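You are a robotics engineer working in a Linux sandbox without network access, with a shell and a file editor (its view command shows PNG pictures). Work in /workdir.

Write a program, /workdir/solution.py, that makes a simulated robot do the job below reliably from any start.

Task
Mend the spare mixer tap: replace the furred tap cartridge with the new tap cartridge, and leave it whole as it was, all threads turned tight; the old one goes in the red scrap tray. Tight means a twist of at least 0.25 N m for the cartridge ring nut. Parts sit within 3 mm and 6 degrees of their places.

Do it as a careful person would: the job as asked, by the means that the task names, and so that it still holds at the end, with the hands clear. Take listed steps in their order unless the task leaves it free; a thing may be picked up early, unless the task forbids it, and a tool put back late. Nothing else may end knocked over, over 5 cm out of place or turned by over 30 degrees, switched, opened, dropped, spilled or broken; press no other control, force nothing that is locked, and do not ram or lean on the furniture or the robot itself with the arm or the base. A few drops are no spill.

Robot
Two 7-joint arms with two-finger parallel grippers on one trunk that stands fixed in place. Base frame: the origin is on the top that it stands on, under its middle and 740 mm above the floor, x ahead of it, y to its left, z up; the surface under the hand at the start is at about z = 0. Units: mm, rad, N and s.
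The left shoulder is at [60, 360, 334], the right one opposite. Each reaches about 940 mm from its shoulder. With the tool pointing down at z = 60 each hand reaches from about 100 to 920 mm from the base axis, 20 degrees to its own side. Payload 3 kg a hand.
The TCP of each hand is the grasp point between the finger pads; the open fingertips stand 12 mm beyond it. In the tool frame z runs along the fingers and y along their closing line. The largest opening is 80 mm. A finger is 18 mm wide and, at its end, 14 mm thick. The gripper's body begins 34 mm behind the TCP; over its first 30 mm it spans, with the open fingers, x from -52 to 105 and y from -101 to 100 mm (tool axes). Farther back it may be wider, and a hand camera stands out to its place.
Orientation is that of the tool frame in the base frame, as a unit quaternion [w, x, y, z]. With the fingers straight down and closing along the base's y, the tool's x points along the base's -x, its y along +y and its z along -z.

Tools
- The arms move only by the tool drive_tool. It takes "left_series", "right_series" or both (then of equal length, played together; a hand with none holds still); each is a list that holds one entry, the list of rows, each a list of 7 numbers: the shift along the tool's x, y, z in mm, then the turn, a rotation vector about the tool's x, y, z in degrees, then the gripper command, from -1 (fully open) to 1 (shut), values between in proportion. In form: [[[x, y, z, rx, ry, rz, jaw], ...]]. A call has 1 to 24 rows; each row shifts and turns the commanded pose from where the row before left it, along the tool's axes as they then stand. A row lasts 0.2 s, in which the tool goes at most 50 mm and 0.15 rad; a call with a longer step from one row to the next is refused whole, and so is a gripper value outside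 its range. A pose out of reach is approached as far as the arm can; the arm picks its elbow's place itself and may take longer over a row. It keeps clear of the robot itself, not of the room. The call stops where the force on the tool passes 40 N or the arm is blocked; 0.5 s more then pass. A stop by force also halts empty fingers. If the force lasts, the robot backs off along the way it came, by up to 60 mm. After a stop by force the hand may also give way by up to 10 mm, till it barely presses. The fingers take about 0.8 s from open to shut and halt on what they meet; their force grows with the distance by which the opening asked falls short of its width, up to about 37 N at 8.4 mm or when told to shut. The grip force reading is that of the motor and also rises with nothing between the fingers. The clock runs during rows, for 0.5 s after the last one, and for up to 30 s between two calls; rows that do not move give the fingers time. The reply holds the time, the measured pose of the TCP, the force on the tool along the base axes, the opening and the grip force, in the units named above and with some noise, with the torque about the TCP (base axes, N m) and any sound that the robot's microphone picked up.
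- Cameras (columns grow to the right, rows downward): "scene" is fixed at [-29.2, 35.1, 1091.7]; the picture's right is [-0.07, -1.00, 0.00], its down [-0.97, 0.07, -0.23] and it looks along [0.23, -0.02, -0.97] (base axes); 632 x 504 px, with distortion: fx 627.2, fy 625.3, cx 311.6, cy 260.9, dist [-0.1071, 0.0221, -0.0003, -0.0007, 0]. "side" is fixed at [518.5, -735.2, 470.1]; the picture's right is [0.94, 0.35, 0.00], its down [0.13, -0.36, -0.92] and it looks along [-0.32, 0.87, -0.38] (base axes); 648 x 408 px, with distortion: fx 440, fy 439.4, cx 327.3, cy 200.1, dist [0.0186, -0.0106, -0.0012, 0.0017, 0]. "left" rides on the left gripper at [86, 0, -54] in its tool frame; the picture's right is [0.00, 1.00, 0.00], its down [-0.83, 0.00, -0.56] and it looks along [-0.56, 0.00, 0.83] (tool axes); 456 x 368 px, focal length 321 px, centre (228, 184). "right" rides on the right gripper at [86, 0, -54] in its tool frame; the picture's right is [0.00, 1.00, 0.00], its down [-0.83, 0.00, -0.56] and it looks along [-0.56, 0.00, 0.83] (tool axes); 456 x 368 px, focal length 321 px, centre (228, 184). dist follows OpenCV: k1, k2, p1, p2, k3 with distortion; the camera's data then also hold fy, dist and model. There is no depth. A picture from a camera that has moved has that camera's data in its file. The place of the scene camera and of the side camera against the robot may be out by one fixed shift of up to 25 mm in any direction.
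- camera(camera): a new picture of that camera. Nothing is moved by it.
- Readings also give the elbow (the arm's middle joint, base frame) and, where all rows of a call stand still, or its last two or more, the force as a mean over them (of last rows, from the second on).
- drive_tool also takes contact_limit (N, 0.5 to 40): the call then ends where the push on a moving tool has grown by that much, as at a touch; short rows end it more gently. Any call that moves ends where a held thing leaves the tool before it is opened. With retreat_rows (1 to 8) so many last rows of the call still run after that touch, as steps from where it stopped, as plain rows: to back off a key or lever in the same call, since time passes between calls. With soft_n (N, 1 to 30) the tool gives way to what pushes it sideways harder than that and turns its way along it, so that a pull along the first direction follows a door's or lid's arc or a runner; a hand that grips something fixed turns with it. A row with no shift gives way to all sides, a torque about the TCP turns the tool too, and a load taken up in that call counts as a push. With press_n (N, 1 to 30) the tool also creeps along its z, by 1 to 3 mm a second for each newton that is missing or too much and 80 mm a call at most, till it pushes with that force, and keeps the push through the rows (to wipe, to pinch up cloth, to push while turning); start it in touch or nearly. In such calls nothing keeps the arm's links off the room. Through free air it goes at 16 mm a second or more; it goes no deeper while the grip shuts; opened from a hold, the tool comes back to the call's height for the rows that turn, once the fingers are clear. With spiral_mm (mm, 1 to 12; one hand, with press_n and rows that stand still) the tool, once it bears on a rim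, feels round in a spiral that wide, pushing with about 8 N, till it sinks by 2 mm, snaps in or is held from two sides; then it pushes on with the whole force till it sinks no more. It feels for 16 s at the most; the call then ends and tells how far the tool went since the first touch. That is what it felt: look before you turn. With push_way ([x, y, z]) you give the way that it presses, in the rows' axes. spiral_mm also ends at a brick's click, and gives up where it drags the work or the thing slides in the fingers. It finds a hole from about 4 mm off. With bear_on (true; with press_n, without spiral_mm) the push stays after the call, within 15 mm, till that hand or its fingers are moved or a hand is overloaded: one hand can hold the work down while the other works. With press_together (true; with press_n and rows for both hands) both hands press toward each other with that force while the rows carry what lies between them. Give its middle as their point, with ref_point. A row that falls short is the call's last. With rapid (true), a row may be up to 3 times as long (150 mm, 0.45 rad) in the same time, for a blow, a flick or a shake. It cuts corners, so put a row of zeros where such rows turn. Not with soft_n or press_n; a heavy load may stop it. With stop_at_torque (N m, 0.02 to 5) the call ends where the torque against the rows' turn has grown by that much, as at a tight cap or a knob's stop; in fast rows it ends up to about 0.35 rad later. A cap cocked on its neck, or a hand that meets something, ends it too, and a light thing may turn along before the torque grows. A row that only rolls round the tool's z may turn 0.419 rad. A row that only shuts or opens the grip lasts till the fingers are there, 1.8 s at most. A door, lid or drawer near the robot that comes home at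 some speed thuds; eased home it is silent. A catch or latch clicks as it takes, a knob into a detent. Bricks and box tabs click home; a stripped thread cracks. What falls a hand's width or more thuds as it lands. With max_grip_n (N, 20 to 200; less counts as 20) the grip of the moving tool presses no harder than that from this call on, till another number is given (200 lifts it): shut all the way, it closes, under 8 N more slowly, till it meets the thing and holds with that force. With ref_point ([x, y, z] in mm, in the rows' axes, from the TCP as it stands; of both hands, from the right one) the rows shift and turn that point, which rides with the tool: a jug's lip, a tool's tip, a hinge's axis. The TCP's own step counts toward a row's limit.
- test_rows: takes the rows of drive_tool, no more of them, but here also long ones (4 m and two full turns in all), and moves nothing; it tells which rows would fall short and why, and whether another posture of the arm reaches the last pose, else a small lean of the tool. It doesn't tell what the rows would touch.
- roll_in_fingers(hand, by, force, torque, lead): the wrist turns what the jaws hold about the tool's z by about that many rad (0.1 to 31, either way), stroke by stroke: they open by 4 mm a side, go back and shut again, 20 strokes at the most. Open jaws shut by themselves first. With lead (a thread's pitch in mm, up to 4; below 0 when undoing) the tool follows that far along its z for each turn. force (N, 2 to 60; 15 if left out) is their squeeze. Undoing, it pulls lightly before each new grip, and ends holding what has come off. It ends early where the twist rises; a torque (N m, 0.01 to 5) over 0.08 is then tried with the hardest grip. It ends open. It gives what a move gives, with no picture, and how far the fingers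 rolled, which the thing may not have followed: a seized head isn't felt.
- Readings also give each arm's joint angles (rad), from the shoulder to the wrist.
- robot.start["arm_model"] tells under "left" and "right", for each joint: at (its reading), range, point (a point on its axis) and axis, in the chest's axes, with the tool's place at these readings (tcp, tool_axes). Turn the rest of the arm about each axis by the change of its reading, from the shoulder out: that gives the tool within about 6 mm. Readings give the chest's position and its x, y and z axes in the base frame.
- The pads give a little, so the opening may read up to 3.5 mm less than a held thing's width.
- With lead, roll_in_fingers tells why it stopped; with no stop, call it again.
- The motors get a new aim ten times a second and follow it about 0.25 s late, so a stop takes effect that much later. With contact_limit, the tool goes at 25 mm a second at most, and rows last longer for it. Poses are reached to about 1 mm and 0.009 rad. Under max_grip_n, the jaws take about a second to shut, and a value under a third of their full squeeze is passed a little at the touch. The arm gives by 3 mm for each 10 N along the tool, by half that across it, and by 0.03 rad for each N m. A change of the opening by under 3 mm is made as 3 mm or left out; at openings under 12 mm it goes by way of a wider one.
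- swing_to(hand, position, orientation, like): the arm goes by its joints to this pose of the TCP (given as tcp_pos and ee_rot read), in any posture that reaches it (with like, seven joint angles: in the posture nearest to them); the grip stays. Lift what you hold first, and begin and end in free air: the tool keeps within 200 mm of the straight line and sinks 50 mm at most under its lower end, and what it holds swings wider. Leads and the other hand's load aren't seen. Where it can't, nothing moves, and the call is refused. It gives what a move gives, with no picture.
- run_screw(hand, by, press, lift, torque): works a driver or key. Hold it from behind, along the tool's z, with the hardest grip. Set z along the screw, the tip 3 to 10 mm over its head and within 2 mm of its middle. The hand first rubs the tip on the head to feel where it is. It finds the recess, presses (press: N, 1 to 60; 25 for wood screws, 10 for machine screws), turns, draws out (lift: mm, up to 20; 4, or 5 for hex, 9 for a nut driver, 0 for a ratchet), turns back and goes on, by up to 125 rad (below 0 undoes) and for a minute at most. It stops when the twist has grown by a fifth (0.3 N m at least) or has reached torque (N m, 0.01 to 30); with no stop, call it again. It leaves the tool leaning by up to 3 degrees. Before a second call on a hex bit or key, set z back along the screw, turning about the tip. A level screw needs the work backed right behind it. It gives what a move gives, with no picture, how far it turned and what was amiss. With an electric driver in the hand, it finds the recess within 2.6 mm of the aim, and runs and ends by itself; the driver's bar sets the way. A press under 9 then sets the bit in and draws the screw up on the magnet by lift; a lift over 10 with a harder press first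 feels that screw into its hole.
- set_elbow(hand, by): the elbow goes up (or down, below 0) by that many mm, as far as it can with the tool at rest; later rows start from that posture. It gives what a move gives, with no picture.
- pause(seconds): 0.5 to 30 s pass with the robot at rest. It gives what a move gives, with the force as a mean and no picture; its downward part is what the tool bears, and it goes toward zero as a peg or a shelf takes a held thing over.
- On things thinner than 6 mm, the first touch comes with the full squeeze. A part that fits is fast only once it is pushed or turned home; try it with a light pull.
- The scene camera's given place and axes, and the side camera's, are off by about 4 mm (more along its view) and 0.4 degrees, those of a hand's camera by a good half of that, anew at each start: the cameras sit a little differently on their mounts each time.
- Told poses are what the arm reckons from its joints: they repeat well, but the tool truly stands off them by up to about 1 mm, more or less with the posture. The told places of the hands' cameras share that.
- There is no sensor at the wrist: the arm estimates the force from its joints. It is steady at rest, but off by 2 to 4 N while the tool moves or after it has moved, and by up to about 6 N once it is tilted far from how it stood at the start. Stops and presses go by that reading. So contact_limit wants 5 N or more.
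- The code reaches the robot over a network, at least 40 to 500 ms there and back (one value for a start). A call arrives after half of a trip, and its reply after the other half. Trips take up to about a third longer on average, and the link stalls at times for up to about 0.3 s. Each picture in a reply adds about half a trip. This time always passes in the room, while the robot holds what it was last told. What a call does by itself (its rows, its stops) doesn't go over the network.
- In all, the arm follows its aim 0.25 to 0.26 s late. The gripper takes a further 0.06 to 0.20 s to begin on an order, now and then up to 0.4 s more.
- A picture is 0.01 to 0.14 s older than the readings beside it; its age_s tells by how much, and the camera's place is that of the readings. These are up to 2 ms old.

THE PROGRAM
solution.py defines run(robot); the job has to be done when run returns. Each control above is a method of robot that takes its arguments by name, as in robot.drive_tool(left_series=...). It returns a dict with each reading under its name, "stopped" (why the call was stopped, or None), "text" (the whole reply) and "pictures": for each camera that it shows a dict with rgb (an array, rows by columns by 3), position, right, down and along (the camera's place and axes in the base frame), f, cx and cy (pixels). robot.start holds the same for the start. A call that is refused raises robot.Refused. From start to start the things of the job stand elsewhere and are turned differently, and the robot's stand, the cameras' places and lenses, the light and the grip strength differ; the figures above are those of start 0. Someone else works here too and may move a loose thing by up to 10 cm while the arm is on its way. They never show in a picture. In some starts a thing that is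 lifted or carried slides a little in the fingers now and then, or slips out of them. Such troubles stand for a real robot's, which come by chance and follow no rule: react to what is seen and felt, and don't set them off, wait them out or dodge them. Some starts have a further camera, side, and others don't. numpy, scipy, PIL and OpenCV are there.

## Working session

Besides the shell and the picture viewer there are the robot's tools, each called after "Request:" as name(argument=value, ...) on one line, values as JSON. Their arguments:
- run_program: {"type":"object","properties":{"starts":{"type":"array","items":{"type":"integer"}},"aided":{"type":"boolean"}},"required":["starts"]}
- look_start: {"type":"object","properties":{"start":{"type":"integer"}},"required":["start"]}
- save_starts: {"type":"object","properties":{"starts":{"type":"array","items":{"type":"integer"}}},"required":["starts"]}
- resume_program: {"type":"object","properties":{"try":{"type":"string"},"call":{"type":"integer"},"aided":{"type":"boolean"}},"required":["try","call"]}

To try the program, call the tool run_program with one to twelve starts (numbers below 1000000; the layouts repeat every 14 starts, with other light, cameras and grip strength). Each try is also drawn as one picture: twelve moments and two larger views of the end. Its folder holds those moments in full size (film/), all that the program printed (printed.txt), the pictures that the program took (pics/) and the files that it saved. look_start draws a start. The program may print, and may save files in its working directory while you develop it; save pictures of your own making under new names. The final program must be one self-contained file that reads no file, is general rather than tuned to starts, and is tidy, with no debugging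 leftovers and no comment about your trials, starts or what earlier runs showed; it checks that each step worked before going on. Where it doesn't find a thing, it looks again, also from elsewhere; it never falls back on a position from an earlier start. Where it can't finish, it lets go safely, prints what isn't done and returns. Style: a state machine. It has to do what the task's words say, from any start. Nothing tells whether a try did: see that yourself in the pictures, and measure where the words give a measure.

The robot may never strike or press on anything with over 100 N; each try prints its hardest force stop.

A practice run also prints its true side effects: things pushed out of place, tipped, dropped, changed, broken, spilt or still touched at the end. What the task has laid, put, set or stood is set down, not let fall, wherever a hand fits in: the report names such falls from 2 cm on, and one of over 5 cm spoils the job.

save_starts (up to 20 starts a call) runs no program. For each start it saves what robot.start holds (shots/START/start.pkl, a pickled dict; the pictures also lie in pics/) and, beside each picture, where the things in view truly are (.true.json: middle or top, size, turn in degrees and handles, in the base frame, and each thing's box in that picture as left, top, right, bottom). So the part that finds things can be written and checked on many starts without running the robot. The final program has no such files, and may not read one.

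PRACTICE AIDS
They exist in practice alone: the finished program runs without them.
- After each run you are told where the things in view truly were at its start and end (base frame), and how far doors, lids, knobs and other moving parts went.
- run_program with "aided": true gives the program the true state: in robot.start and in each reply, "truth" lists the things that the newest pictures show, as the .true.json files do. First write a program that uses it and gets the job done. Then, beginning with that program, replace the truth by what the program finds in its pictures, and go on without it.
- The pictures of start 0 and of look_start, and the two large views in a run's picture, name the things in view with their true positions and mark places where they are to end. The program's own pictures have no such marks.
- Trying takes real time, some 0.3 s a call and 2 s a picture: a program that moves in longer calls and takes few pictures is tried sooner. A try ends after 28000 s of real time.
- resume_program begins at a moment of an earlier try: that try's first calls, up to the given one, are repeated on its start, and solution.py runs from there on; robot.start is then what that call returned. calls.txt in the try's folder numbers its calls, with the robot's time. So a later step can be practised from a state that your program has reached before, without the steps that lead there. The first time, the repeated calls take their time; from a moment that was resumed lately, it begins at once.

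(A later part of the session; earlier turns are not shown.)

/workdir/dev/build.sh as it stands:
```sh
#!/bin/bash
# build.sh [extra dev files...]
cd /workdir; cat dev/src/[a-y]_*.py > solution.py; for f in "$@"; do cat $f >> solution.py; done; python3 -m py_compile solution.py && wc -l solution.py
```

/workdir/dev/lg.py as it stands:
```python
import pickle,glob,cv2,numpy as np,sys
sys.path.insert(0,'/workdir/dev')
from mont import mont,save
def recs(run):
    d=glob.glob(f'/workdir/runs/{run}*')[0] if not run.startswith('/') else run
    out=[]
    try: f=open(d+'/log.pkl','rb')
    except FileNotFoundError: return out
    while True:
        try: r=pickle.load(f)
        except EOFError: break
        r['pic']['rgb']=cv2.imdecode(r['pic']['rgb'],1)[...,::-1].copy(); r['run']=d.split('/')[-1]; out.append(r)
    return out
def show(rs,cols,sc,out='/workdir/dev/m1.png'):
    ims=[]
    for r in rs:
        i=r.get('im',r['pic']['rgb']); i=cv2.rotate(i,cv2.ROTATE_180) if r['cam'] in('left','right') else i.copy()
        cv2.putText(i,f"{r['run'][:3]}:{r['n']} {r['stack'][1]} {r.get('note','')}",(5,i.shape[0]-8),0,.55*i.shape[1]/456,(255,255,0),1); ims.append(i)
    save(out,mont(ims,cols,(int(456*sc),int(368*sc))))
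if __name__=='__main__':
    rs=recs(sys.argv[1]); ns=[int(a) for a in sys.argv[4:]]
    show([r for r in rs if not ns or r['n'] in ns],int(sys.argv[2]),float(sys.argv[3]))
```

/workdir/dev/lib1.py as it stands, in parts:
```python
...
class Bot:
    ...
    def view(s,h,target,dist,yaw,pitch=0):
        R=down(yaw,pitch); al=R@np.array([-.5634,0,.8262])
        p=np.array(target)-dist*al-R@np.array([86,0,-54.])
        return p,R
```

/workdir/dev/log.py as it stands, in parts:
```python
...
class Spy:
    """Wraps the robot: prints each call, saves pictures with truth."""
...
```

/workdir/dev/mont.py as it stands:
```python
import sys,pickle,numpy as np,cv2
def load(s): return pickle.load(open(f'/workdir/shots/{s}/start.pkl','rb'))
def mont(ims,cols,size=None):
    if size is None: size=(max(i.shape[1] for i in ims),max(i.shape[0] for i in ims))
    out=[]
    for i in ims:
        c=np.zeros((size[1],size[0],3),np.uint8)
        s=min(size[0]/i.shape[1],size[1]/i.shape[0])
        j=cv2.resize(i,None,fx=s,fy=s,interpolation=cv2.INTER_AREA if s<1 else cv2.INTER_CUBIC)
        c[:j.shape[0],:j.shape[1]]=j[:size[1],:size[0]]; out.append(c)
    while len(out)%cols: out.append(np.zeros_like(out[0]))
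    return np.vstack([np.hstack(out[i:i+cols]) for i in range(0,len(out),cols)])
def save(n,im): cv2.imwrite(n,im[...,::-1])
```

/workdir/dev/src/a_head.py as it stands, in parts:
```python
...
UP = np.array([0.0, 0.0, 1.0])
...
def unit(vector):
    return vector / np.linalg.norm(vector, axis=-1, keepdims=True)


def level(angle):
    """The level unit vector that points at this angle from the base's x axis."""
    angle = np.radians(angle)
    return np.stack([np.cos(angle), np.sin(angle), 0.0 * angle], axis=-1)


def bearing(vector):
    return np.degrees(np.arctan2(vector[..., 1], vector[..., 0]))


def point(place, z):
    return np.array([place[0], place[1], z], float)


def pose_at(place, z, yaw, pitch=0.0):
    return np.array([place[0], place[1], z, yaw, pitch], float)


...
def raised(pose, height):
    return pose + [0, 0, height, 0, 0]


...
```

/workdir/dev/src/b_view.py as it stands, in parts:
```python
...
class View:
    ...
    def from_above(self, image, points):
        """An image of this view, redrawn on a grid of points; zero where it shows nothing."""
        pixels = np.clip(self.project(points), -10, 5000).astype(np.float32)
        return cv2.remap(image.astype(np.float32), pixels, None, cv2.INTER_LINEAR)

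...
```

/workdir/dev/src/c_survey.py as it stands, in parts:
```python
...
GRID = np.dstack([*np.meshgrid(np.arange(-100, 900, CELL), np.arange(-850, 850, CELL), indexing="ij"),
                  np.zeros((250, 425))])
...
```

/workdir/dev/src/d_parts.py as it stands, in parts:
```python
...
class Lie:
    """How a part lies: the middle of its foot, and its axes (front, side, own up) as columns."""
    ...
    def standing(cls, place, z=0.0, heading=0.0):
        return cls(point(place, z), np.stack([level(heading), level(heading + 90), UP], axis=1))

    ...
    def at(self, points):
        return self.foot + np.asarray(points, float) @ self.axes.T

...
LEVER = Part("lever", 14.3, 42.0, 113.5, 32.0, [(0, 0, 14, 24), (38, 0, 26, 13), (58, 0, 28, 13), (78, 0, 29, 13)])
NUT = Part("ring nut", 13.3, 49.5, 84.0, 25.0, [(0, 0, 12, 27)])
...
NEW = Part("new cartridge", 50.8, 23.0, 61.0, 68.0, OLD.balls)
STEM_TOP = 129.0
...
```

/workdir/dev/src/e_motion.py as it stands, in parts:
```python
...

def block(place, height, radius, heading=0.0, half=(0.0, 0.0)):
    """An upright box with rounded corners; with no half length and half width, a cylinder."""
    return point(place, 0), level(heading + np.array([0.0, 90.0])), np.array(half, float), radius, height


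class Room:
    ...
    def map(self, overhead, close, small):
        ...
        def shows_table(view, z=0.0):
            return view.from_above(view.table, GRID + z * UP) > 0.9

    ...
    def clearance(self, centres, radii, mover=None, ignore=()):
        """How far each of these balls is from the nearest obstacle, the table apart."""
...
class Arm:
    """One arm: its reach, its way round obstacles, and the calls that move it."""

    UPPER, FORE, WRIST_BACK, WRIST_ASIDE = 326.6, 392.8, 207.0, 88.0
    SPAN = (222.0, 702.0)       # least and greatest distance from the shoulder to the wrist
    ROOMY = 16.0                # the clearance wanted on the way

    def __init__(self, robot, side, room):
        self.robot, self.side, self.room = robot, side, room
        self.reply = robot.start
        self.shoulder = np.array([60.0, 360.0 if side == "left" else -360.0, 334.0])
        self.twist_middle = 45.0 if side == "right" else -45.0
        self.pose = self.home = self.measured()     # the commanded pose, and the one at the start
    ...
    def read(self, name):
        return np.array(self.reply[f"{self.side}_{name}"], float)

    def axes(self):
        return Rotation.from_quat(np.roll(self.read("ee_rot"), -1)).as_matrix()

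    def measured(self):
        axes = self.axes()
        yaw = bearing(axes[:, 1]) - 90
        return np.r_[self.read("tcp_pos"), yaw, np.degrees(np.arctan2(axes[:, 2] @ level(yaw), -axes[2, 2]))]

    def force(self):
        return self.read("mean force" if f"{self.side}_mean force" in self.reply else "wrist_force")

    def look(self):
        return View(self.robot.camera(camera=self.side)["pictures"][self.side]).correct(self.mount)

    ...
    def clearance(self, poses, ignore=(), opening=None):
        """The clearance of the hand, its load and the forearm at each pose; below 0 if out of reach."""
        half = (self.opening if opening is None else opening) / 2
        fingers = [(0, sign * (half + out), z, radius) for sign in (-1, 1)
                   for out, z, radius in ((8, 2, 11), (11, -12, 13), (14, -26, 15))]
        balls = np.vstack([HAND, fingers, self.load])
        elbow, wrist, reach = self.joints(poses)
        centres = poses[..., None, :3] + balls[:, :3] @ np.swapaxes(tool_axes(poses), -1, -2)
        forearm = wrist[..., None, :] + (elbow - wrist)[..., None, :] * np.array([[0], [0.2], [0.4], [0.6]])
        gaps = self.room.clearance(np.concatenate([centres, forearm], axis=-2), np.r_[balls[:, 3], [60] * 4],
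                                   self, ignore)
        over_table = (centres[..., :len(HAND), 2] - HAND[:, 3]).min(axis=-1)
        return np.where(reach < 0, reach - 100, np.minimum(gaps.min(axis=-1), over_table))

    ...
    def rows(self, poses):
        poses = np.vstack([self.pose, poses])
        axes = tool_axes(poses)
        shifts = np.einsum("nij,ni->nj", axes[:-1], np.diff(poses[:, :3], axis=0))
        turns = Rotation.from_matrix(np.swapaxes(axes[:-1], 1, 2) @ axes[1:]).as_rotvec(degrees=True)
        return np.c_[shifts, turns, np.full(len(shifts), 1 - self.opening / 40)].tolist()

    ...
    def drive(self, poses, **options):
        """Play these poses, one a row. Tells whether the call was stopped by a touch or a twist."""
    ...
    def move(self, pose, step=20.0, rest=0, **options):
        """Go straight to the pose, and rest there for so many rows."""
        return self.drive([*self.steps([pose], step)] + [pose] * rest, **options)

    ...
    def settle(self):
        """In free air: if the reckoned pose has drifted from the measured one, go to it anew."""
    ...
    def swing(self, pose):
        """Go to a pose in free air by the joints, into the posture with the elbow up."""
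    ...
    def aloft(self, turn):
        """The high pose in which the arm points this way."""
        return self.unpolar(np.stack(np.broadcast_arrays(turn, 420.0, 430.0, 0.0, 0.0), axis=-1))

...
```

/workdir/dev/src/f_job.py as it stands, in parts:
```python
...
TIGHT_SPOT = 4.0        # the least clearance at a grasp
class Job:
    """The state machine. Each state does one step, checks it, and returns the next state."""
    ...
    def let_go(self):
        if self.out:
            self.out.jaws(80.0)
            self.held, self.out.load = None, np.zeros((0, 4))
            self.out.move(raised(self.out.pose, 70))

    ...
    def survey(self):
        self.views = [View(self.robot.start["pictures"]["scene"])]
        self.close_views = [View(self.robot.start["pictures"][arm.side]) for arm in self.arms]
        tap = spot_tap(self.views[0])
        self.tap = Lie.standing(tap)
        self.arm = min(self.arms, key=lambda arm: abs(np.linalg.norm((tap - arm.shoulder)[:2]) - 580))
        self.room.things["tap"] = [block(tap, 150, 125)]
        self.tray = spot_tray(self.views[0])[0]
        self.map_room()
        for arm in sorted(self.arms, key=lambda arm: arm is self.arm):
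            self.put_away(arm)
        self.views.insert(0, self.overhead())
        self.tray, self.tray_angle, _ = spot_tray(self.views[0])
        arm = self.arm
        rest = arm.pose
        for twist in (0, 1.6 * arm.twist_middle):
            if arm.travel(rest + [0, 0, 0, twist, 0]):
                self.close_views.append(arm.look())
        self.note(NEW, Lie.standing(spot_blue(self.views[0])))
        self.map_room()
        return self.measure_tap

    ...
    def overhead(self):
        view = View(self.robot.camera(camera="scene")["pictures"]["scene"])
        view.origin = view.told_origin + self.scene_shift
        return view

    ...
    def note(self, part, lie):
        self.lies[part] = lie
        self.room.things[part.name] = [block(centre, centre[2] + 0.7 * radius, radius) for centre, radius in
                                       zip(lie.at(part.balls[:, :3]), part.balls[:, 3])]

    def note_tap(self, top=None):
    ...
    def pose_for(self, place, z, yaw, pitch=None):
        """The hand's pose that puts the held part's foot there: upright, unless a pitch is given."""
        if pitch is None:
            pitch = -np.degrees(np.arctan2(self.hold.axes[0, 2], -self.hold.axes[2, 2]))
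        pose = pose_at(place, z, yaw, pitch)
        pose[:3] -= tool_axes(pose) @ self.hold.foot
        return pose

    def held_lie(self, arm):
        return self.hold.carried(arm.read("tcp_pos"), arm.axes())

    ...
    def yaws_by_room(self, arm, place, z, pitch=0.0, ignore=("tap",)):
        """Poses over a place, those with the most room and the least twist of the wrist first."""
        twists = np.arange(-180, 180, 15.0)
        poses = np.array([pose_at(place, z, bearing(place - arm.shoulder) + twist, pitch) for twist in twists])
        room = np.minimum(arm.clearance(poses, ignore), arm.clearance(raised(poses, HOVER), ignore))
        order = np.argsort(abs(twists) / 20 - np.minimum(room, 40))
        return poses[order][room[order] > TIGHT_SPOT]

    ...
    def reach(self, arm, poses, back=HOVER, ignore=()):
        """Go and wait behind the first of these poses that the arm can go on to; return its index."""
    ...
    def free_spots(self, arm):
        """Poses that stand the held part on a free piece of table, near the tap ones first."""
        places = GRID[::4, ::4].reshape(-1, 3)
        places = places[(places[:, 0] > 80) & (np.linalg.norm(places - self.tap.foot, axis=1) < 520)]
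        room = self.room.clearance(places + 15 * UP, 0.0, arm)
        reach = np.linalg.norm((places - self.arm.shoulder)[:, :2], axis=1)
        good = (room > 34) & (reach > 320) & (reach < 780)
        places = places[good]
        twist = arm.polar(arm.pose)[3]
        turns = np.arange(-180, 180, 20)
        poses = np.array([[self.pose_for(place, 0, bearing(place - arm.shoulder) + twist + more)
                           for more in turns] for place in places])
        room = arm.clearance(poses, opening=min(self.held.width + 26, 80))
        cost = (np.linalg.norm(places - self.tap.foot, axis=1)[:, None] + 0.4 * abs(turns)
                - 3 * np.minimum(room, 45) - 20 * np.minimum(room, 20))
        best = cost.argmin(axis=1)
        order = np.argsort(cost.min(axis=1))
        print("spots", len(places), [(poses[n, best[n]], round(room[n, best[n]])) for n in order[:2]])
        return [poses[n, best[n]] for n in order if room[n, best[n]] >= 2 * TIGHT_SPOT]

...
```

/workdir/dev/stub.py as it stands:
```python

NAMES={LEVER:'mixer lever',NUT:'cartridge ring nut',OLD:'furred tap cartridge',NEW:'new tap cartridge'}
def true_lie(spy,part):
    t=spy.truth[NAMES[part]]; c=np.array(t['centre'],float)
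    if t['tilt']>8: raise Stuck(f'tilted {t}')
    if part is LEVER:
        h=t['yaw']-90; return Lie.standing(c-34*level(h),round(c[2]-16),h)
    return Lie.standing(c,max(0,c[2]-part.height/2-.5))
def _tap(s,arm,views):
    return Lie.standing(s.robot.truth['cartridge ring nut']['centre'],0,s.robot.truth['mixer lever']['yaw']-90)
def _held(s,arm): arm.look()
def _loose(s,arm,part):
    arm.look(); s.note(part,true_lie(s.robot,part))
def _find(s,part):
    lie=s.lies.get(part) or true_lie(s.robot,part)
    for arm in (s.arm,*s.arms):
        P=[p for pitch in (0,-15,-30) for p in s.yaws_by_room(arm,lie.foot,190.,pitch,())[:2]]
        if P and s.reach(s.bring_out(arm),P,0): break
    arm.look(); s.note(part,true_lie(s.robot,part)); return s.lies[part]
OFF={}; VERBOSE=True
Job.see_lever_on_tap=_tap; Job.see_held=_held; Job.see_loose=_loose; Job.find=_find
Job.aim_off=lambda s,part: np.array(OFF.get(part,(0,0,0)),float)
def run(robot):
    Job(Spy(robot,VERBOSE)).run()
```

View /workdir/dev/m1.png

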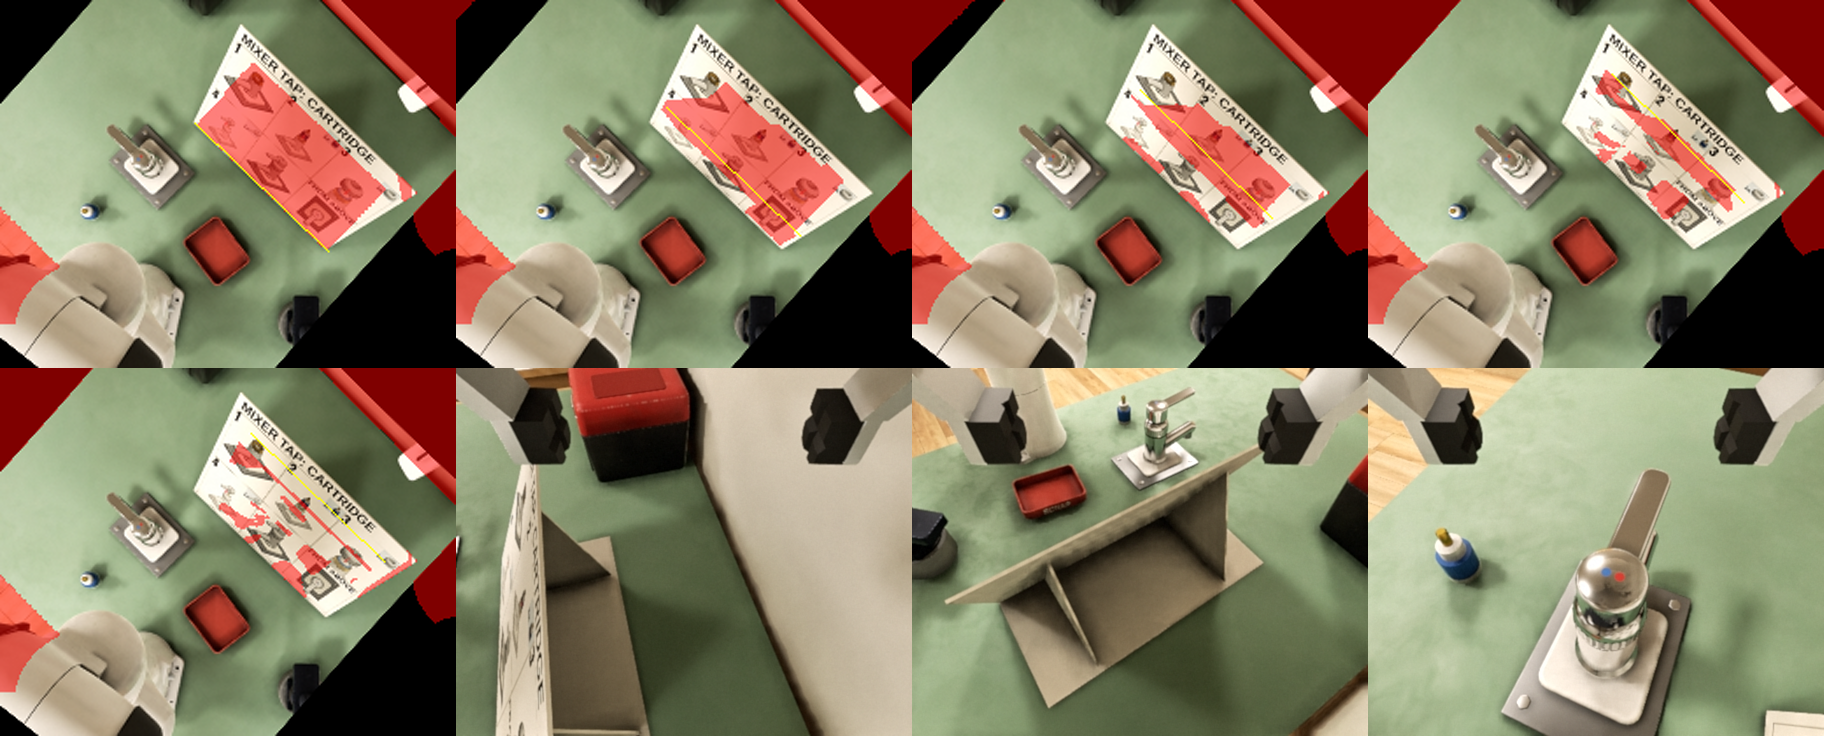

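```bash
cd /workdir; python3 - <<'E'
p='dev/src/e_motion.py'; s=open(p).read()
s=s.replace('''        forearm = wrist[..., None, :] + (elbow - wrist)[..., None, :] * np.array([[0], [0.2], [0.4], [0.6]])
        gaps = self.room.clearance(np.concatenate([centres, forearm], axis=-2), np.r_[balls[:, 3], [60] * 4],
                                   self, ignore)
''','''        inward = level(bearing(wrist - self.shoulder) + 2 * self.twist_middle)
        forearm = wrist[..., None, :] + FOREARM[:, :2] @ np.stack([unit(elbow - wrist), inward], axis=-2)
        gaps = self.room.clearance(np.concatenate([centres, forearm], axis=-2), np.r_[balls[:, 3], FOREARM[:, 2]],
                                   self, ignore)
''')
s=s.replace('''

def block(''','''FOREARM = np.array([(0, 0, 56), (0, 78, 54), (75, 80, 45), (145, 50, 48), (215, 0, 58)], float)   # back, inward, radius


def block(''',1)
s=s.replace("        return view.from_above(view.table, GRID + z * UP) > 0.9","        return ndimage.binary_erosion(view.from_above(view.table, GRID + z * UP) > 0.5, iterations=1 + int(z / 100))")
open(p,'w').write(s)
E
sed -n 1,22p dev/src/e_motion.py; dev/build.sh; cat >> dev/t5.py <<'E'
L,A=j.arms; j.arm=A; L.pose=L.aloft(150.); j.on_tap.discard(LEVER); j.note_tap(); j.note(NEW,Lie.standing((250,476)))
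places=GRID[::3,::3]; 
for part in (LEVER,NUT):
    A.load=np.array([(-b[0],b[1],part.grip-b[2],b[3]) for b in part.balls])
    best=np.full(places.shape[:2],-99.); 
    sel=(places[...,0]>60)&(places[...,0]<600)&(places[...,1]>-200)&(places[...,1]<500)
    P=places[sel]; res=[]
    for tw in range(-180,180,15):
        poses=np.c_[P[:,:2],np.full(len(P),part.grip),bearing(P-A.shoulder)+tw,np.zeros(len(P))]
        res.append(A.clearance(poses,opening=70.))
    best[sel]=np.max(res,axis=0)
    print(part.name); print('     '+' '.join(f'{y:3.0f}' for y in places[0,:,1][::-1] if -50<y<420)) 
    for i in range(len(places))[::-2]:
        if 60<places[i,0,0]<520 and best[i].max()>0: print(f'{places[i,0,0]:4.0f}',' '.join((f'{v:3.0f}' if v>0 else '  .') for v,y in zip(best[i,::-1],places[0,::-1,1]) if -50<y<420))
E
python3 dev/t5.py
```

```text
# ------------------------------------------------------------------------------------ motion

LAYERS = np.linspace(0, 275, 16)        # whatever is large and has not been seen past counts as this high
STIFFNESS = 2.3                 # N for each mm that the hand is held back along its fingers
FINGERTIP = 12.3                # beyond the TCP
MAST = [((0, 0, 0), (0, 0, 60), 45), ((-60, 0, 92), (50, 0, 92), 33), ((-10, 0, 100), (-190, 0, 1000), 24)]
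HAND = np.array([(x, y, z, 27) for x in (-24, 8) for y in (-76, -38, 0, 38, 76) for z in (-60, -85)]
                + [(86, 0, -54, 22), (55, 0, -72, 16)]
                + [(0, 0, z, 54) for z in (-130, -175, -220)], float)      # balls: x, y, z, radius
FOREARM = np.array([(0, 0, 56), (0, 78, 54), (75, 80, 45), (145, 50, 48), (215, 0, 58)], float)   # back, inward, radius


def block(place, height, radius, heading=0.0, half=(0.0, 0.0)):
    """An upright box with rounded corners; with no half length and half width, a cylinder."""
    return point(place, 0), level(heading + np.array([0.0, 90.0])), np.array(half, float), radius, height


class Room:
    """What the hands must keep clear of."""

    def __init__(self):
        self.to_wall = np.zeros(GRID.shape[:2])
1044 solution.py
shift [10. -3.  0.]
1.7209663391113281
lever
     410 398 386 374 362 350 338 326 314 302 290 278 266 254 242 230 218 206 194 182 170 158 146 134 122 110  98  86  74  62  50  38  26  14   2 -10 -22 -34 -46
 320   .   .   .   .   .   .   .   .   .   .   .   .   .   .   .   .   1   .   .   .   .   .   .   .   .   .   .   .   .   .   .   .   .   .   .   .   .   .   .
 296   .   .   .   .   .   .   .   .   .   .   .   .   .   .   .   5   4   2   .   .   .   .   .   .   .   .   .   .   .   .   .   .   .   .   .   .   .   .   .
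 272   .   .   .   .   .   .   .   .   .   .   .   .   .   .   7  10  14   9   6   1   .   .   .   .   .   .   .   .   .   .   .   .   .   .   .   .   .   .   .
 248   .   .   .   .   .   .   .   .   .   .   2   6   7   8   8   2   .   .   .   .   .   .   .   .   .   .   .   .   .   .   .   .   .   .   .   .   .   .   .
 224   .   .   .   .   .   .   .   8   3   8   3   6   4   .   .   .   .   .   .   .   .   .   .   .   .   .   .   .   .   .   .   .   .   .   .   .   .   .   .
 176   .   .   .   .   .   .   .   .   .   .   .   .   .   .   .   .   .   .   .   .   .   .   .   .   .   .   5   4   .   .   .   .   .   .   .   .   .   .   .
 152   .   .   .   .   .   .   .   .   .   .   .   .   .   .   .   .   .   .   .   .   .   .   .   .   .   .   .   4   2   1   3   .   .   .   .   .   .   .   .
 104   .   .   .   .   .   .   .   .   .   .   .   .   .   .   .   .   .   .   .   .   .   .   .   .   .   .   .   .   .   .   .   .   .   .   .   .   .   .   .
ring nut
     410 398 386 374 362 350 338 326 314 302 290 278 266 254 242 230 218 206 194 182 170 158 146 134 122 110  98  86  74  62  50  38  26  14   2 -10 -22 -34 -46
 320   .   .   .   .   .   .   .   .   .   .   .   .   .   .   .   .   1   .   .   .   .   .   .   .   .   .   .   .   .   .   .   .   .   .   .   .   .   .   .
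 296   .   .   .   .   .   .   .   .   .   .   .   .   .   .   3   8  10   2   .   .   .   .   .   .   .   .   .   .   .   .   .   .   .   .   .   .   .   .   .
 272   .   .   4   .   .   .   .   .   .   .   .   .   3  11  20  18  11   6   3   2   .   .   .   .   .   .   .   .   .   .   .   .   .   .   .   .   .   .   .
 248   .   .   .   .   .   .   .   .   .   .   3  11  20  13   6   .   .   .   .   .   .   .   .   .   .   .   .   .   .   .   .   .   .   .   .   .   .   .   .
 224   .   .   .   .   .   .   .   4   6  11  13   8   1   .   .   .   .   .   .   .   .   .   .   .   .   .   .   .   .   .   .   .   .   .   .   .   .   .   .
 200   .   .   .   .   .   .   .   0   3   .   .   .   .   .   .   .   .   .   .   .   .   .   .   .   .   .   .   .   .   .   .   .   .   .   .   .   .   .   .
 176   .   .   .   .   .   .   .   .   .   .   .   .   .   .   .   .   .   .   .   .   .   .   .   .   .   .   3   7   .   .   .   .   .   .   .   .   .   .   .
 152   .   .   .   .   .   .   .   .   .   .   .   .   .   .   .   .   .   .   .   .   .   .   .   .   .   .   .   1   9   1   3   4   5   4   .   .   .   .   .
 128   .   .   .   .   .   .   .   .   .   .   .   .   .   .   .   .   .   .   .   .   .   .   .   .   .   .   .   .   .   .   .   .   .   .   .   .   .   .   .
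 104   .   .   .   .   .   .   .   .   .   .   .   .   .   .   .   .   .   .   .   .   .   .   .   .   .   .   .   .   .   .   .   .   .   .   .   .   .   .   .
  80   .   .   .   .   .   .   .   .   .   .   .   .   .   .   .   .   .   .   .   .   .   .   .   .   .   .   .   .   .   .   .   .   .   .   .   .   .   .   .
```

```bash
cd /workdir; python3 - <<'E'
p='dev/src/f_job.py'; s=open(p).read()
s=s.replace('''        places = places[good]
''','''        between = np.linspace(places, self.tap.foot, 12) + 40 * UP
        places = places[good & (self.room.clearance(between, 0.0, arm, self.room.things).min(axis=0) > 0)]
''').replace(">= 2 * TIGHT_SPOT]",">= TIGHT_SPOT]").replace("good = (room > 34)","good = (room > 26)")
s=s.replace("GRID[::4, ::4]","GRID[::3, ::3]")
open(p,'w').write(s)
E
sed -i 's/VERBOSE=True/VERBOSE=False/' dev/stub.py; dev/build.sh dev/log.py dev/stub.py
```

```text
1103 solution.py
```

Request:
run_program(starts=[15,14,25], aided=true)

```text
start 15: the program ran to its end; ended at 351 s after 243 calls; force stops 0; side effects: none; picture: runs/024_start15/film.png
truly, at the start (base frame, mm): new tap cartridge middle [250.0, 476.0, 34.0], turned -90.0 degrees; cartridge ring nut middle [354.0, 339.0, 96.0], turned 135.0 degrees; mixer lever middle [377.0, 363.0, 129.0], turned 135.0 degrees; scrap dish top [162.0, 190.0, 4.0], turned 37.0 degrees; leaflet middle [380.0, 26.0, 133.0], turned -134.0 degrees
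truly, at the end (base frame, mm): new tap cartridge middle [489.0, 289.0, 34.0], turned -84.0 degrees; cartridge ring nut middle [225.0, 302.0, 13.0], turned 105.0 degrees; mixer lever middle [318.0, 223.0, 16.0], turned 97.0 degrees; furred tap cartridge middle [169.0, 208.0, 38.0], turned 147.0 degrees; scrap dish top [162.0, 190.0, 4.0], turned 37.0 degrees; leaflet middle [380.0, 26.0, 133.0], turned -134.0 degrees; red scrap tray middle [162.0, 190.0, 13.0], turned 37.0 degrees; hobby tool box lid middle [901.0, 287.0, 167.0], turned to -0.0 degrees (shut 0.0, open 105.0); hobby tool box middle [902.0, 286.0, 62.0], turned -135.0 degrees
truly, parts that move: third socket switch turns from -7 (shut) to 7 (open) degrees: -7 at the start, -7 to -7 on the way, -7 at the end; fourth socket switch turns from -7 (shut) to 7 (open) degrees: 7 at the start, 7 to 7 on the way, 7 at the end; hobby tool box lid turns from 0 (shut) to 105 (open) degrees: -0 at the start, -0 to -0 on the way, -0 at the end
state survey
state measure_tap
state lever_off
spots 456 [(array([283.7, 217.9,  13.7,   6.6,  -0. ]), 12), (array([271.7, 217.9,  13.7,   7.7,  -0. ]), 9)]
state nut_off
spots 405 [(array([224. , 302.1,  13.3,  21.1,  -0.1]), 12), (array([224. , 290.1,  13.3,  20.8,  -0.1]), 10)]
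state old_out
state new_in
spots 371 [(array([487.9, 290.1,  51.2,  30.7, -25. ]), 14), (array([511.9, 266. ,  51.2,  48.3, -25. ]), 15)]
spots 371 [(array([488.1, 289.8,  50.6,  36.3, -24.9]), 16), (array([500.1, 277.8,  50.6,  55. , -24.9]), 14)]
spots 371 [(array([488.1, 289.6,  51.1,  30.7, -25. ]), 14), (array([512.2, 265.7,  51.1,  48.3, -25. ]), 15)]
Not done: the new cartridge cannot be picked up

start 14: the program ran to its end; ended at 261 s after 186 calls; force stops 0; side effects: none; picture: runs/024_start14/film.png
truly, at the start (base frame, mm): new tap cartridge middle [171.0, -5.0, 34.0], turned -99.0 degrees; cartridge ring nut middle [260.0, 240.0, 96.0], turned 180.0 degrees; mixer lever middle [260.0, 274.0, 129.0], turned 180.0 degrees; scrap dish top [255.0, -260.0, 4.0], turned -90.0 degrees; leaflet middle [572.0, 45.0, 133.0], turned -94.0 degrees; hobby tool box lid middle [684.0, 590.0, 167.0], turned to -0.0 degrees (shut 0.0, open 105.0); hobby tool box middle [685.0, 590.0, 62.0], turned -90.0 degrees
truly, at the end (base frame, mm): new tap cartridge middle [177.0, 12.0, 17.0], turned 161.0 degrees; cartridge ring nut middle [390.0, 335.0, 13.0], turned -65.0 degrees; mixer lever middle [351.0, 115.0, 16.0], turned 147.0 degrees; furred tap cartridge middle [260.0, -256.0, 38.0], turned 144.0 degrees; scrap dish top [255.0, -260.0, 4.0], turned -90.0 degrees; red scrap tray middle [255.0, -260.0, 13.0], turned -90.0 degrees; leaflet middle [572.0, 45.0, 133.0], turned -94.0 degrees
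truly, parts that move: hobby tool box lid turns from 0 (shut) to 105 (open) degrees: -0 at the start, -0 to -0 on the way, -0 at the end
state survey
state measure_tap
state lever_off
spots 958 [(array([332.5,  86.2,  14.2,  57.1,   0.2]), 40), (array([320.5,  62.2,  14.2,  56.8,   0.2]), 45)]
state nut_off
spots 874 [(array([392.3, 338. ,  13.3, 169.6,  -0.1]), 42), (array([392.3, 326. ,  13.3, 169.2,  -0.1]), 40)]
state old_out
state new_in
new_in: stopped in row 6 (right hand): the held thing left the tool; the commanded pose is now the measured one
state new_in
Not done: tilted {'name': 'new tap cartridge', 'centre': [177.0, 12.0, 17.0], 'size': [35.0, 35.0, 68.0], 'yaw': 161.0, 'tilt': 90, 'foot_top_z': [-6.0, 41.0]}

start 25: the program ran to its end; ended at 232 s after 146 calls; force stops 1, the hardest at 40 N; side effects: none; picture: runs/024_start25/film.png
truly, at the start (base frame, mm): new tap cartridge middle [280.0, 215.0, 34.0], turned -126.0 degrees; cartridge ring nut middle [354.0, 339.0, 96.0], turned 135.0 degrees; mixer lever middle [377.0, 363.0, 129.0], turned 135.0 degrees; scrap dish top [158.0, 157.0, 4.0], turned -112.0 degrees; leaflet middle [417.0, 32.0, 133.0], turned -151.0 degrees
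truly, at the end (base frame, mm): new tap cartridge middle [280.0, 215.0, 34.0], turned -126.0 degrees; cartridge ring nut middle [143.0, -37.0, 13.0], turned 100.0 degrees; mixer lever middle [192.0, 288.0, 16.0], turned -90.0 degrees; furred tap cartridge middle [354.0, 339.0, 95.0], turned 135.0 degrees; scrap dish top [158.0, 157.0, 4.0], turned -112.0 degrees; red scrap tray middle [158.0, 157.0, 13.0], turned -112.0 degrees; leaflet middle [417.0, 32.0, 133.0], turned -151.0 degrees
state survey
state measure_tap
state lever_off
spots 394 [(array([224.2, 290.1,  13.6, 173.7,  -0.1]), 10), (array([224.2, 278.1,  13.6, 173.4,  -0.1]), 8)]
state nut_off
spots 335 [(array([416.1, 278.2,  13.3, 145.8,   0.2]), 0), (array([404.1, 266.2,  13.3, 146.2,   0.2]), 0)]
state old_out
Not done: the hand cannot get at the old cartridge
```

```bash
cd /workdir; cat > dev/x1.py <<'E'

def run(robot):
    spy=Spy(robot,False); j=Job(spy); L=j.arms[0]
    print([np.round(q['range'],2).tolist() for q in robot.start['arm_model']['left']['joints']] if 'joints' in robot.start['arm_model']['left'] else str(robot.start['arm_model']['left'])[:600])
    L.swing(L.aloft(10.))
    tap=np.array([354.,339.])
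    def ok(poses): 
        r=spy.test_rows(left_series=[L.rows(np.array(poses))]); return r.get('left hand would fall short')
    for z in (230,165,128,97):
        print(z,''.join('.' if ok([pose_at(tap,300,-4),pose_at(tap,300,-4+t/2),pose_at(tap,300,-4+t),pose_at(tap,z,-4+t)]) else 'Y' for t in range(-180,121,30)))
    print(ok([pose_at(tap,128,-4)]))
    for r in (285,270,250,230,210):
        p=point(L.shoulder+r*level(-4),0); print(r,[ (z,not ok([pose_at(tap,300,-4),pose_at(p,z,-4)])) for z in (200,128,50)])
    L.move(pose_at(tap,300,-4)); 
    for z,y in ((230,-4),(175,-4),(175,-80),(175,50),(175,-4)):
        try: L.move(pose_at(tap,z,y),rest=2)
        except Trouble as t: print(t)
        print(L.measured(),L.read('joint angles').round(2).tolist(),L.read('elbow'),L.force(),L.reply['t'])
    spy.camera(camera='scene')
E
dev/build.sh dev/log.py dev/stub.py dev/x1.py
```

```text
1122 solution.py
```

Request:
run_program(starts=[15], aided=true)

```text
start 15: the program ran to its end; ended at 25 s after 68 calls; force stops 0; side effects: none; picture: runs/025_start15/film.png
truly, at the start (base frame, mm): new tap cartridge middle [250.0, 476.0, 34.0], turned -90.0 degrees; cartridge ring nut middle [354.0, 339.0, 96.0], turned 135.0 degrees; mixer lever middle [377.0, 363.0, 129.0], turned 135.0 degrees; scrap dish top [162.0, 190.0, 4.0], turned 37.0 degrees; leaflet middle [380.0, 26.0, 133.0], turned -134.0 degrees
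truly, at the end (base frame, mm): new tap cartridge middle [250.0, 476.0, 34.0], turned -90.0 degrees; cartridge ring nut middle [354.0, 339.0, 96.0], turned 135.0 degrees; mixer lever middle [377.0, 363.0, 129.0], turned 135.0 degrees; scrap dish top [162.0, 190.0, 4.0], turned 37.0 degrees; red scrap tray middle [162.0, 190.0, 13.0], turned 37.0 degrees; leaflet middle [380.0, 26.0, 133.0], turned -134.0 degrees
{'at': [-0.50702, -0.60842, -0.04189, 2.40402, -0.02653, 1.34827, -0.53686], 'range': [[-2.86234, 2.86234], [-1.72788, 1.72788], [-2.86234, 2.86234], [0.10472, 3.03687], [-2.86234, 2.86234], [-0.57596, 3.12414], [-3.64774, 2.07694]], 'point': [[60.0, 360.0, 0.0], [60.0, 360.0, 0.0], [-97.9, 272.3, 259.3], [-40.5, 308.2, 306.4], [296.2, 510.4, 301.2], [296.2, 510.4, 301.2], [371.5, 555.4, 193.9]], 'axis': [[0.0, 0.0, -1.0], [-0.4855, 0.8742, 0.0], [0.4997, 0.2775, -0.8205], [-0.5152, 0.8567, -0.024], [-0.8381, -0.4977, 0.2231], [-0.5103, 0.86, 0.0018], [0.003, -0.0003, 1.0]], 'slides': [False, 
230 YYYYYYYYYYY
165 YYYYYYYYYYY
128 YYYYYYYYYYY
97 YYYYYYYYYYY
None
285 [(200, True), (128, True), (50, True)]
270 [(200, True), (128, True), (50, True)]
250 [(200, False), (128, False), (50, True)]
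230 [(200, False), (128, False), (50, False)]
210 [(200, False), (128, False), (50, False)]
[354.1 339.2 229.8  -4.1  -0.3] [-0.01, -0.68, 0.1, 2.98, 0.08, 0.85, -0.06] [-73.9 350.9 632. ] [0.6 0.6 1.5] 13.4
[354.6 338.8 174.8  -4.1  -0.2] [-0.13, -0.51, 0.27, 3.03, 0.22, 0.62, -0.15] [-20.9 326.9 649. ] [ 0.5 -0.7 -1. ] 15.1
[354.2 338.7 175.2 -80.   -0. ] [-0.15, -0.52, 0.29, 3.03, 0.25, 0.63, -1.49] [-22.1 324.  648.1] [ 0.5 -0.1 -0.6] 18.1
[353.9 339.  174.9  50.    0.2] [-0.51, -0.62, 0.76, 3.0, 0.65, 0.72, 0.5] [-30.  244.  626.1] [ 0.5 -0.7  0.2] 22.5
[354.  338.9 175.   -3.7  -0.2] [-0.36, -0.56, 0.56, 3.02, 0.48, 0.67, -0.32] [-25.9 280.9 639. ] [0.4 0.4 0.3] 24.9
```

```bash
cd /workdir; python3 - <<'E'
import sys; sys.path.insert(0,'dev')
from lg import *
rs=[r for r in recs('024_start15') if r['cam']!='scene']
print([(r['n'],r['stack'][1]) for r in rs])
show(rs[8:38],6,.7)
E
```

```text
[(15, 'survey'), (18, 'survey'), (21, 'measure_tap'), (24, 'measure_tap'), (27, 'measure_tap'), (30, 'measure_tap'), (33, 'measure_tap'), (37, 'measure_tap'), (42, 'grip_on_tap'), (44, 'grip_on_tap'), (46, 'grip_on_tap'), (48, '_held'), (52, 'park'), (54, '_held'), (59, 'set_down'), (63, 'grip_on_tap'), (65, 'grip_on_tap'), (67, 'grip_on_tap'), (114, 'nut_off'), (121, 'nut_off'), (129, 'nut_off'), (131, '_held'), (135, 'park'), (137, '_held'), (142, 'set_down'), (146, 'grip_on_tap'), (148, 'grip_on_tap'), (150, 'grip_on_tap'), (152, '_held'), (155, 'lay_in_tray'), (157, '_held'), (162, 'set_down'), (171, '_find'), (175, '_loose'), (177, '_loose'), (179, 'pick'), (181, '_held'), (185, 'park'), (187, '_held'), (192, 'set_down'), (196, '_find'), (200, '_loose'), (202, '_loose'), (205, 'pick'), (207, '_held'), (211, 'park'), (213, '_held'), (218, 'set_down'), (221, '_find'), (225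, '_loose'), (228, '_loose'), (230, 'pick'), (232, '_held'), (236, 'park'), (238, '_held'), (243, 'set_down')]
```

View /workdir/dev/m1.png

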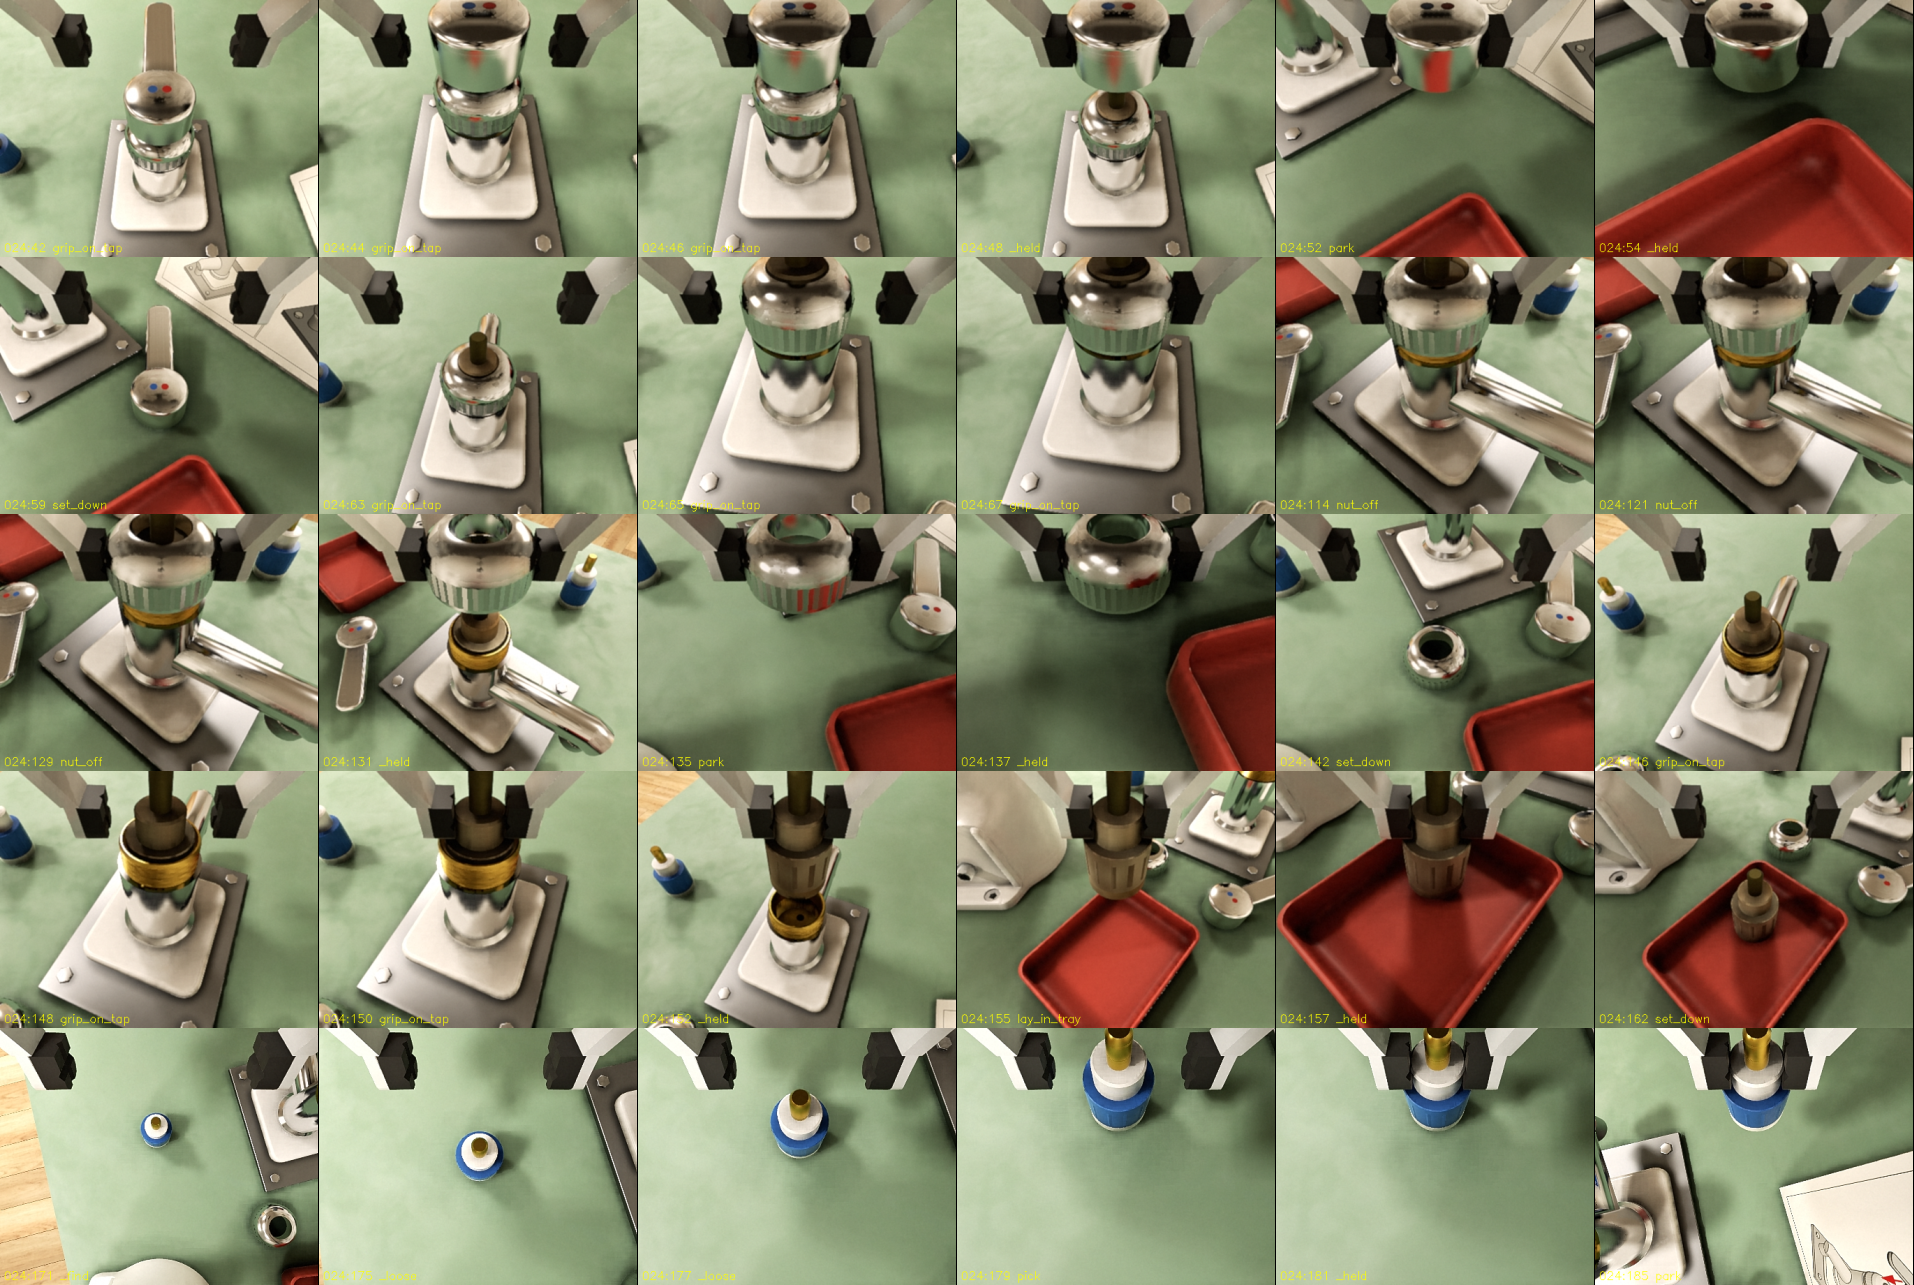

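```bash
cd /workdir; python3 - <<'E'
p='dev/src/e_motion.py'; s=open(p).read()
s=s.replace("SPAN = (222.0, 702.0) ","SPAN = (196.0, 702.0) ")
open(p,'w').write(s)
p='dev/src/f_job.py'; s=open(p).read()
s=s.replace("[:2]) - 580))","[:2]) - 500))")
open(p,'w').write(s)
E
cat > dev/x1.py <<'E'

_low=Job.lower_onto_tap
def lower(s,part,z,yaw=None):
    arm=s.arm; _low(s,part,z,yaw); base=arm.measured()[3]
    mouth = 100.0 if part is NEW else STEM_TOP
    def rep(tag):
        print(' ',part.name,tag,'foot z %.1f'%s.held_lie(arm).foot[2],'d',s.held_lie(arm).foot[:2]-s.tap.foot[:2],'F',arm.force(),'o',arm.read('opening'),'heard' in arm.reply['text'])
    rep('0')
    for dx,dy in ((1.5,0),(-1.5,0),(0,2),(2.5,0),(-2.5,0),(0,-3),(3.5,0),(-3.5,0),(5,0),(0,0)):
        aim=s.tap.foot+dx*level(base)+dy*level(base+90)
        arm.move(raised(arm.pose,mouth+6-s.held_lie(arm).foot[2]),step=8)
        arm.move(s.pose_for(aim,mouth+6,base),rest=2); arm.settle()
        e=s.held_lie(arm).foot-s.tap.foot
        arm.move(s.pose_for(aim,z,base),step=3,rest=2,contact_limit=9)
        arm.drive([arm.pose]*2)
        rep(f'({e@level(base):.1f},{e@level(base+90):.1f})')
        if dx in (2.5,5): arm.look()
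Job.lower_onto_tap=lower
E
dev/build.sh dev/log.py dev/stub.py dev/x1.py
```

```text
1121 solution.py
```

Request:
run_program(starts=[19], aided=true)

```text
start 19: the program ran to its end; ended at 94 s after 61 calls; force stops 0; side effects: none; picture: runs/026_start19/film.png
truly, at the start (base frame, mm): new tap cartridge middle [128.0, 31.0, 34.0], turned 96.0 degrees; cartridge ring nut middle [260.0, 240.0, 96.0], turned 180.0 degrees; mixer lever middle [260.0, 274.0, 129.0], turned 180.0 degrees; scrap dish top [255.0, -260.0, 4.0], turned -90.0 degrees; hobby tool box lid middle [684.0, 590.0, 167.0], turned to -0.0 degrees (shut 0.0, open 105.0); leaflet middle [632.0, 127.0, 133.0], turned -105.0 degrees; hobby tool box middle [685.0, 590.0, 62.0], turned -90.0 degrees
truly, at the end (base frame, mm): new tap cartridge middle [128.0, 31.0, 34.0], turned 96.0 degrees; cartridge ring nut middle [260.0, 240.0, 96.0], turned 180.0 degrees; mixer lever middle [499.0, 153.0, 13.0], turned -170.0 degrees; furred tap cartridge middle [260.0, 240.0, 95.0], turned 180.0 degrees; scrap dish top [255.0, -260.0, 4.0], turned -90.0 degrees; leaflet middle [632.0, 127.0, 133.0], turned -105.0 degrees
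truly, parts that move: hobby tool box lid turns from 0 (shut) to 105 (open) degrees: -0 at the start, -0 to -0 on the way, -0 at the end; fourth socket switch turns from -7 (shut) to 7 (open) degrees: 7 at the start, 7 to 7 on the way, 7 at the end; third socket switch turns from -7 (shut) to 7 (open) degrees: -7 at the start, -7 to -7 on the way, -7 at the end
state survey
state measure_tap
state lever_off
spots 1156 [(array([403.9, 218.4,  13.9,  37.7,  -0. ]), 40), (array([404. , 206.4,  13.9,  37.1,  -0. ]), 40)]
lever_off: stopped in row 7 (right hand): the held thing left the tool; the commanded pose is now the measured one
state lever_off
lever_off: the fingers closed to 9 mm, not on the lever
Not done: lever_off keeps failing
```

```bash
cd /workdir; cat > dev/x1.py <<'E'

def tr(s,part):
    t=s.robot.truth[NAMES[part]]; return f"{t['centre']} yaw {t['yaw']} tilt {t['tilt']} z{t['foot_top_z']}"
def _held(s,arm):
    arm.look(); t=s.robot.truth[NAMES[s.held]]; lie=s.held_lie(arm)
    c=lie.at((34,0,16) if s.held is LEVER else (0,0,s.held.height/2))
    d=arm.axes().T@(np.array(t['centre'])-c)
    if np.linalg.norm(d)>1.8 or abs(t['tilt']-lie.tilt)>2: print('SLID',s.robot.n,s.held.name,d,'tilt',t['tilt'],'o',arm.read('opening'))
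Job.see_held=_held
def _run(s):
    order=[s.survey,s.measure_tap,s.lever_off,s.nut_off,s.old_out,s.new_in,s.nut_on,s.lever_on,s.finish]; k=0; n=0
    while k<len(order) and n<5:
        try: order[k](); k+=1
        except Dropped as e:
            arm=s.out; part=s.held; n+=1
            import traceback; st=[f.name for f in traceback.extract_tb(e.__traceback__)][1:4]
            print('DROP',s.robot.n,part.name,st,arm.measured(),'t',arm.reply['t'],str(e)[:16]); s.on_tap.discard(part); s.note_tap()
            s.let_go(); s.robot.pause(seconds=2); arm.look(); s.overhead(); print('   ->',tr(s,part))
            c=np.array(s.robot.truth[NAMES[part]]['centre']); s.note(part,Lie.standing(c))
            for z,tw in ((200,0),(200,1),(130,0)):
                P=s.yaws_by_room(arm,point(c,0),z,0,())
                if len(P): s.reach(arm,P[::-1] if tw else P,0); arm.look()
            if k<5: k+=1
            elif s.robot.truth[NAMES[part]]['tilt']>8: k+=1
        except (Trouble,Stuck) as e:
            print('FAIL',s.robot.n,order[k].__name__,str(e)[:120]); n+=1; s.let_go(); k+=1
Job.run=_run
E
sed -i '/print("spots"/d' dev/src/f_job.py; dev/build.sh dev/log.py dev/stub.py dev/x1.py
```

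```text
1129 solution.py
```

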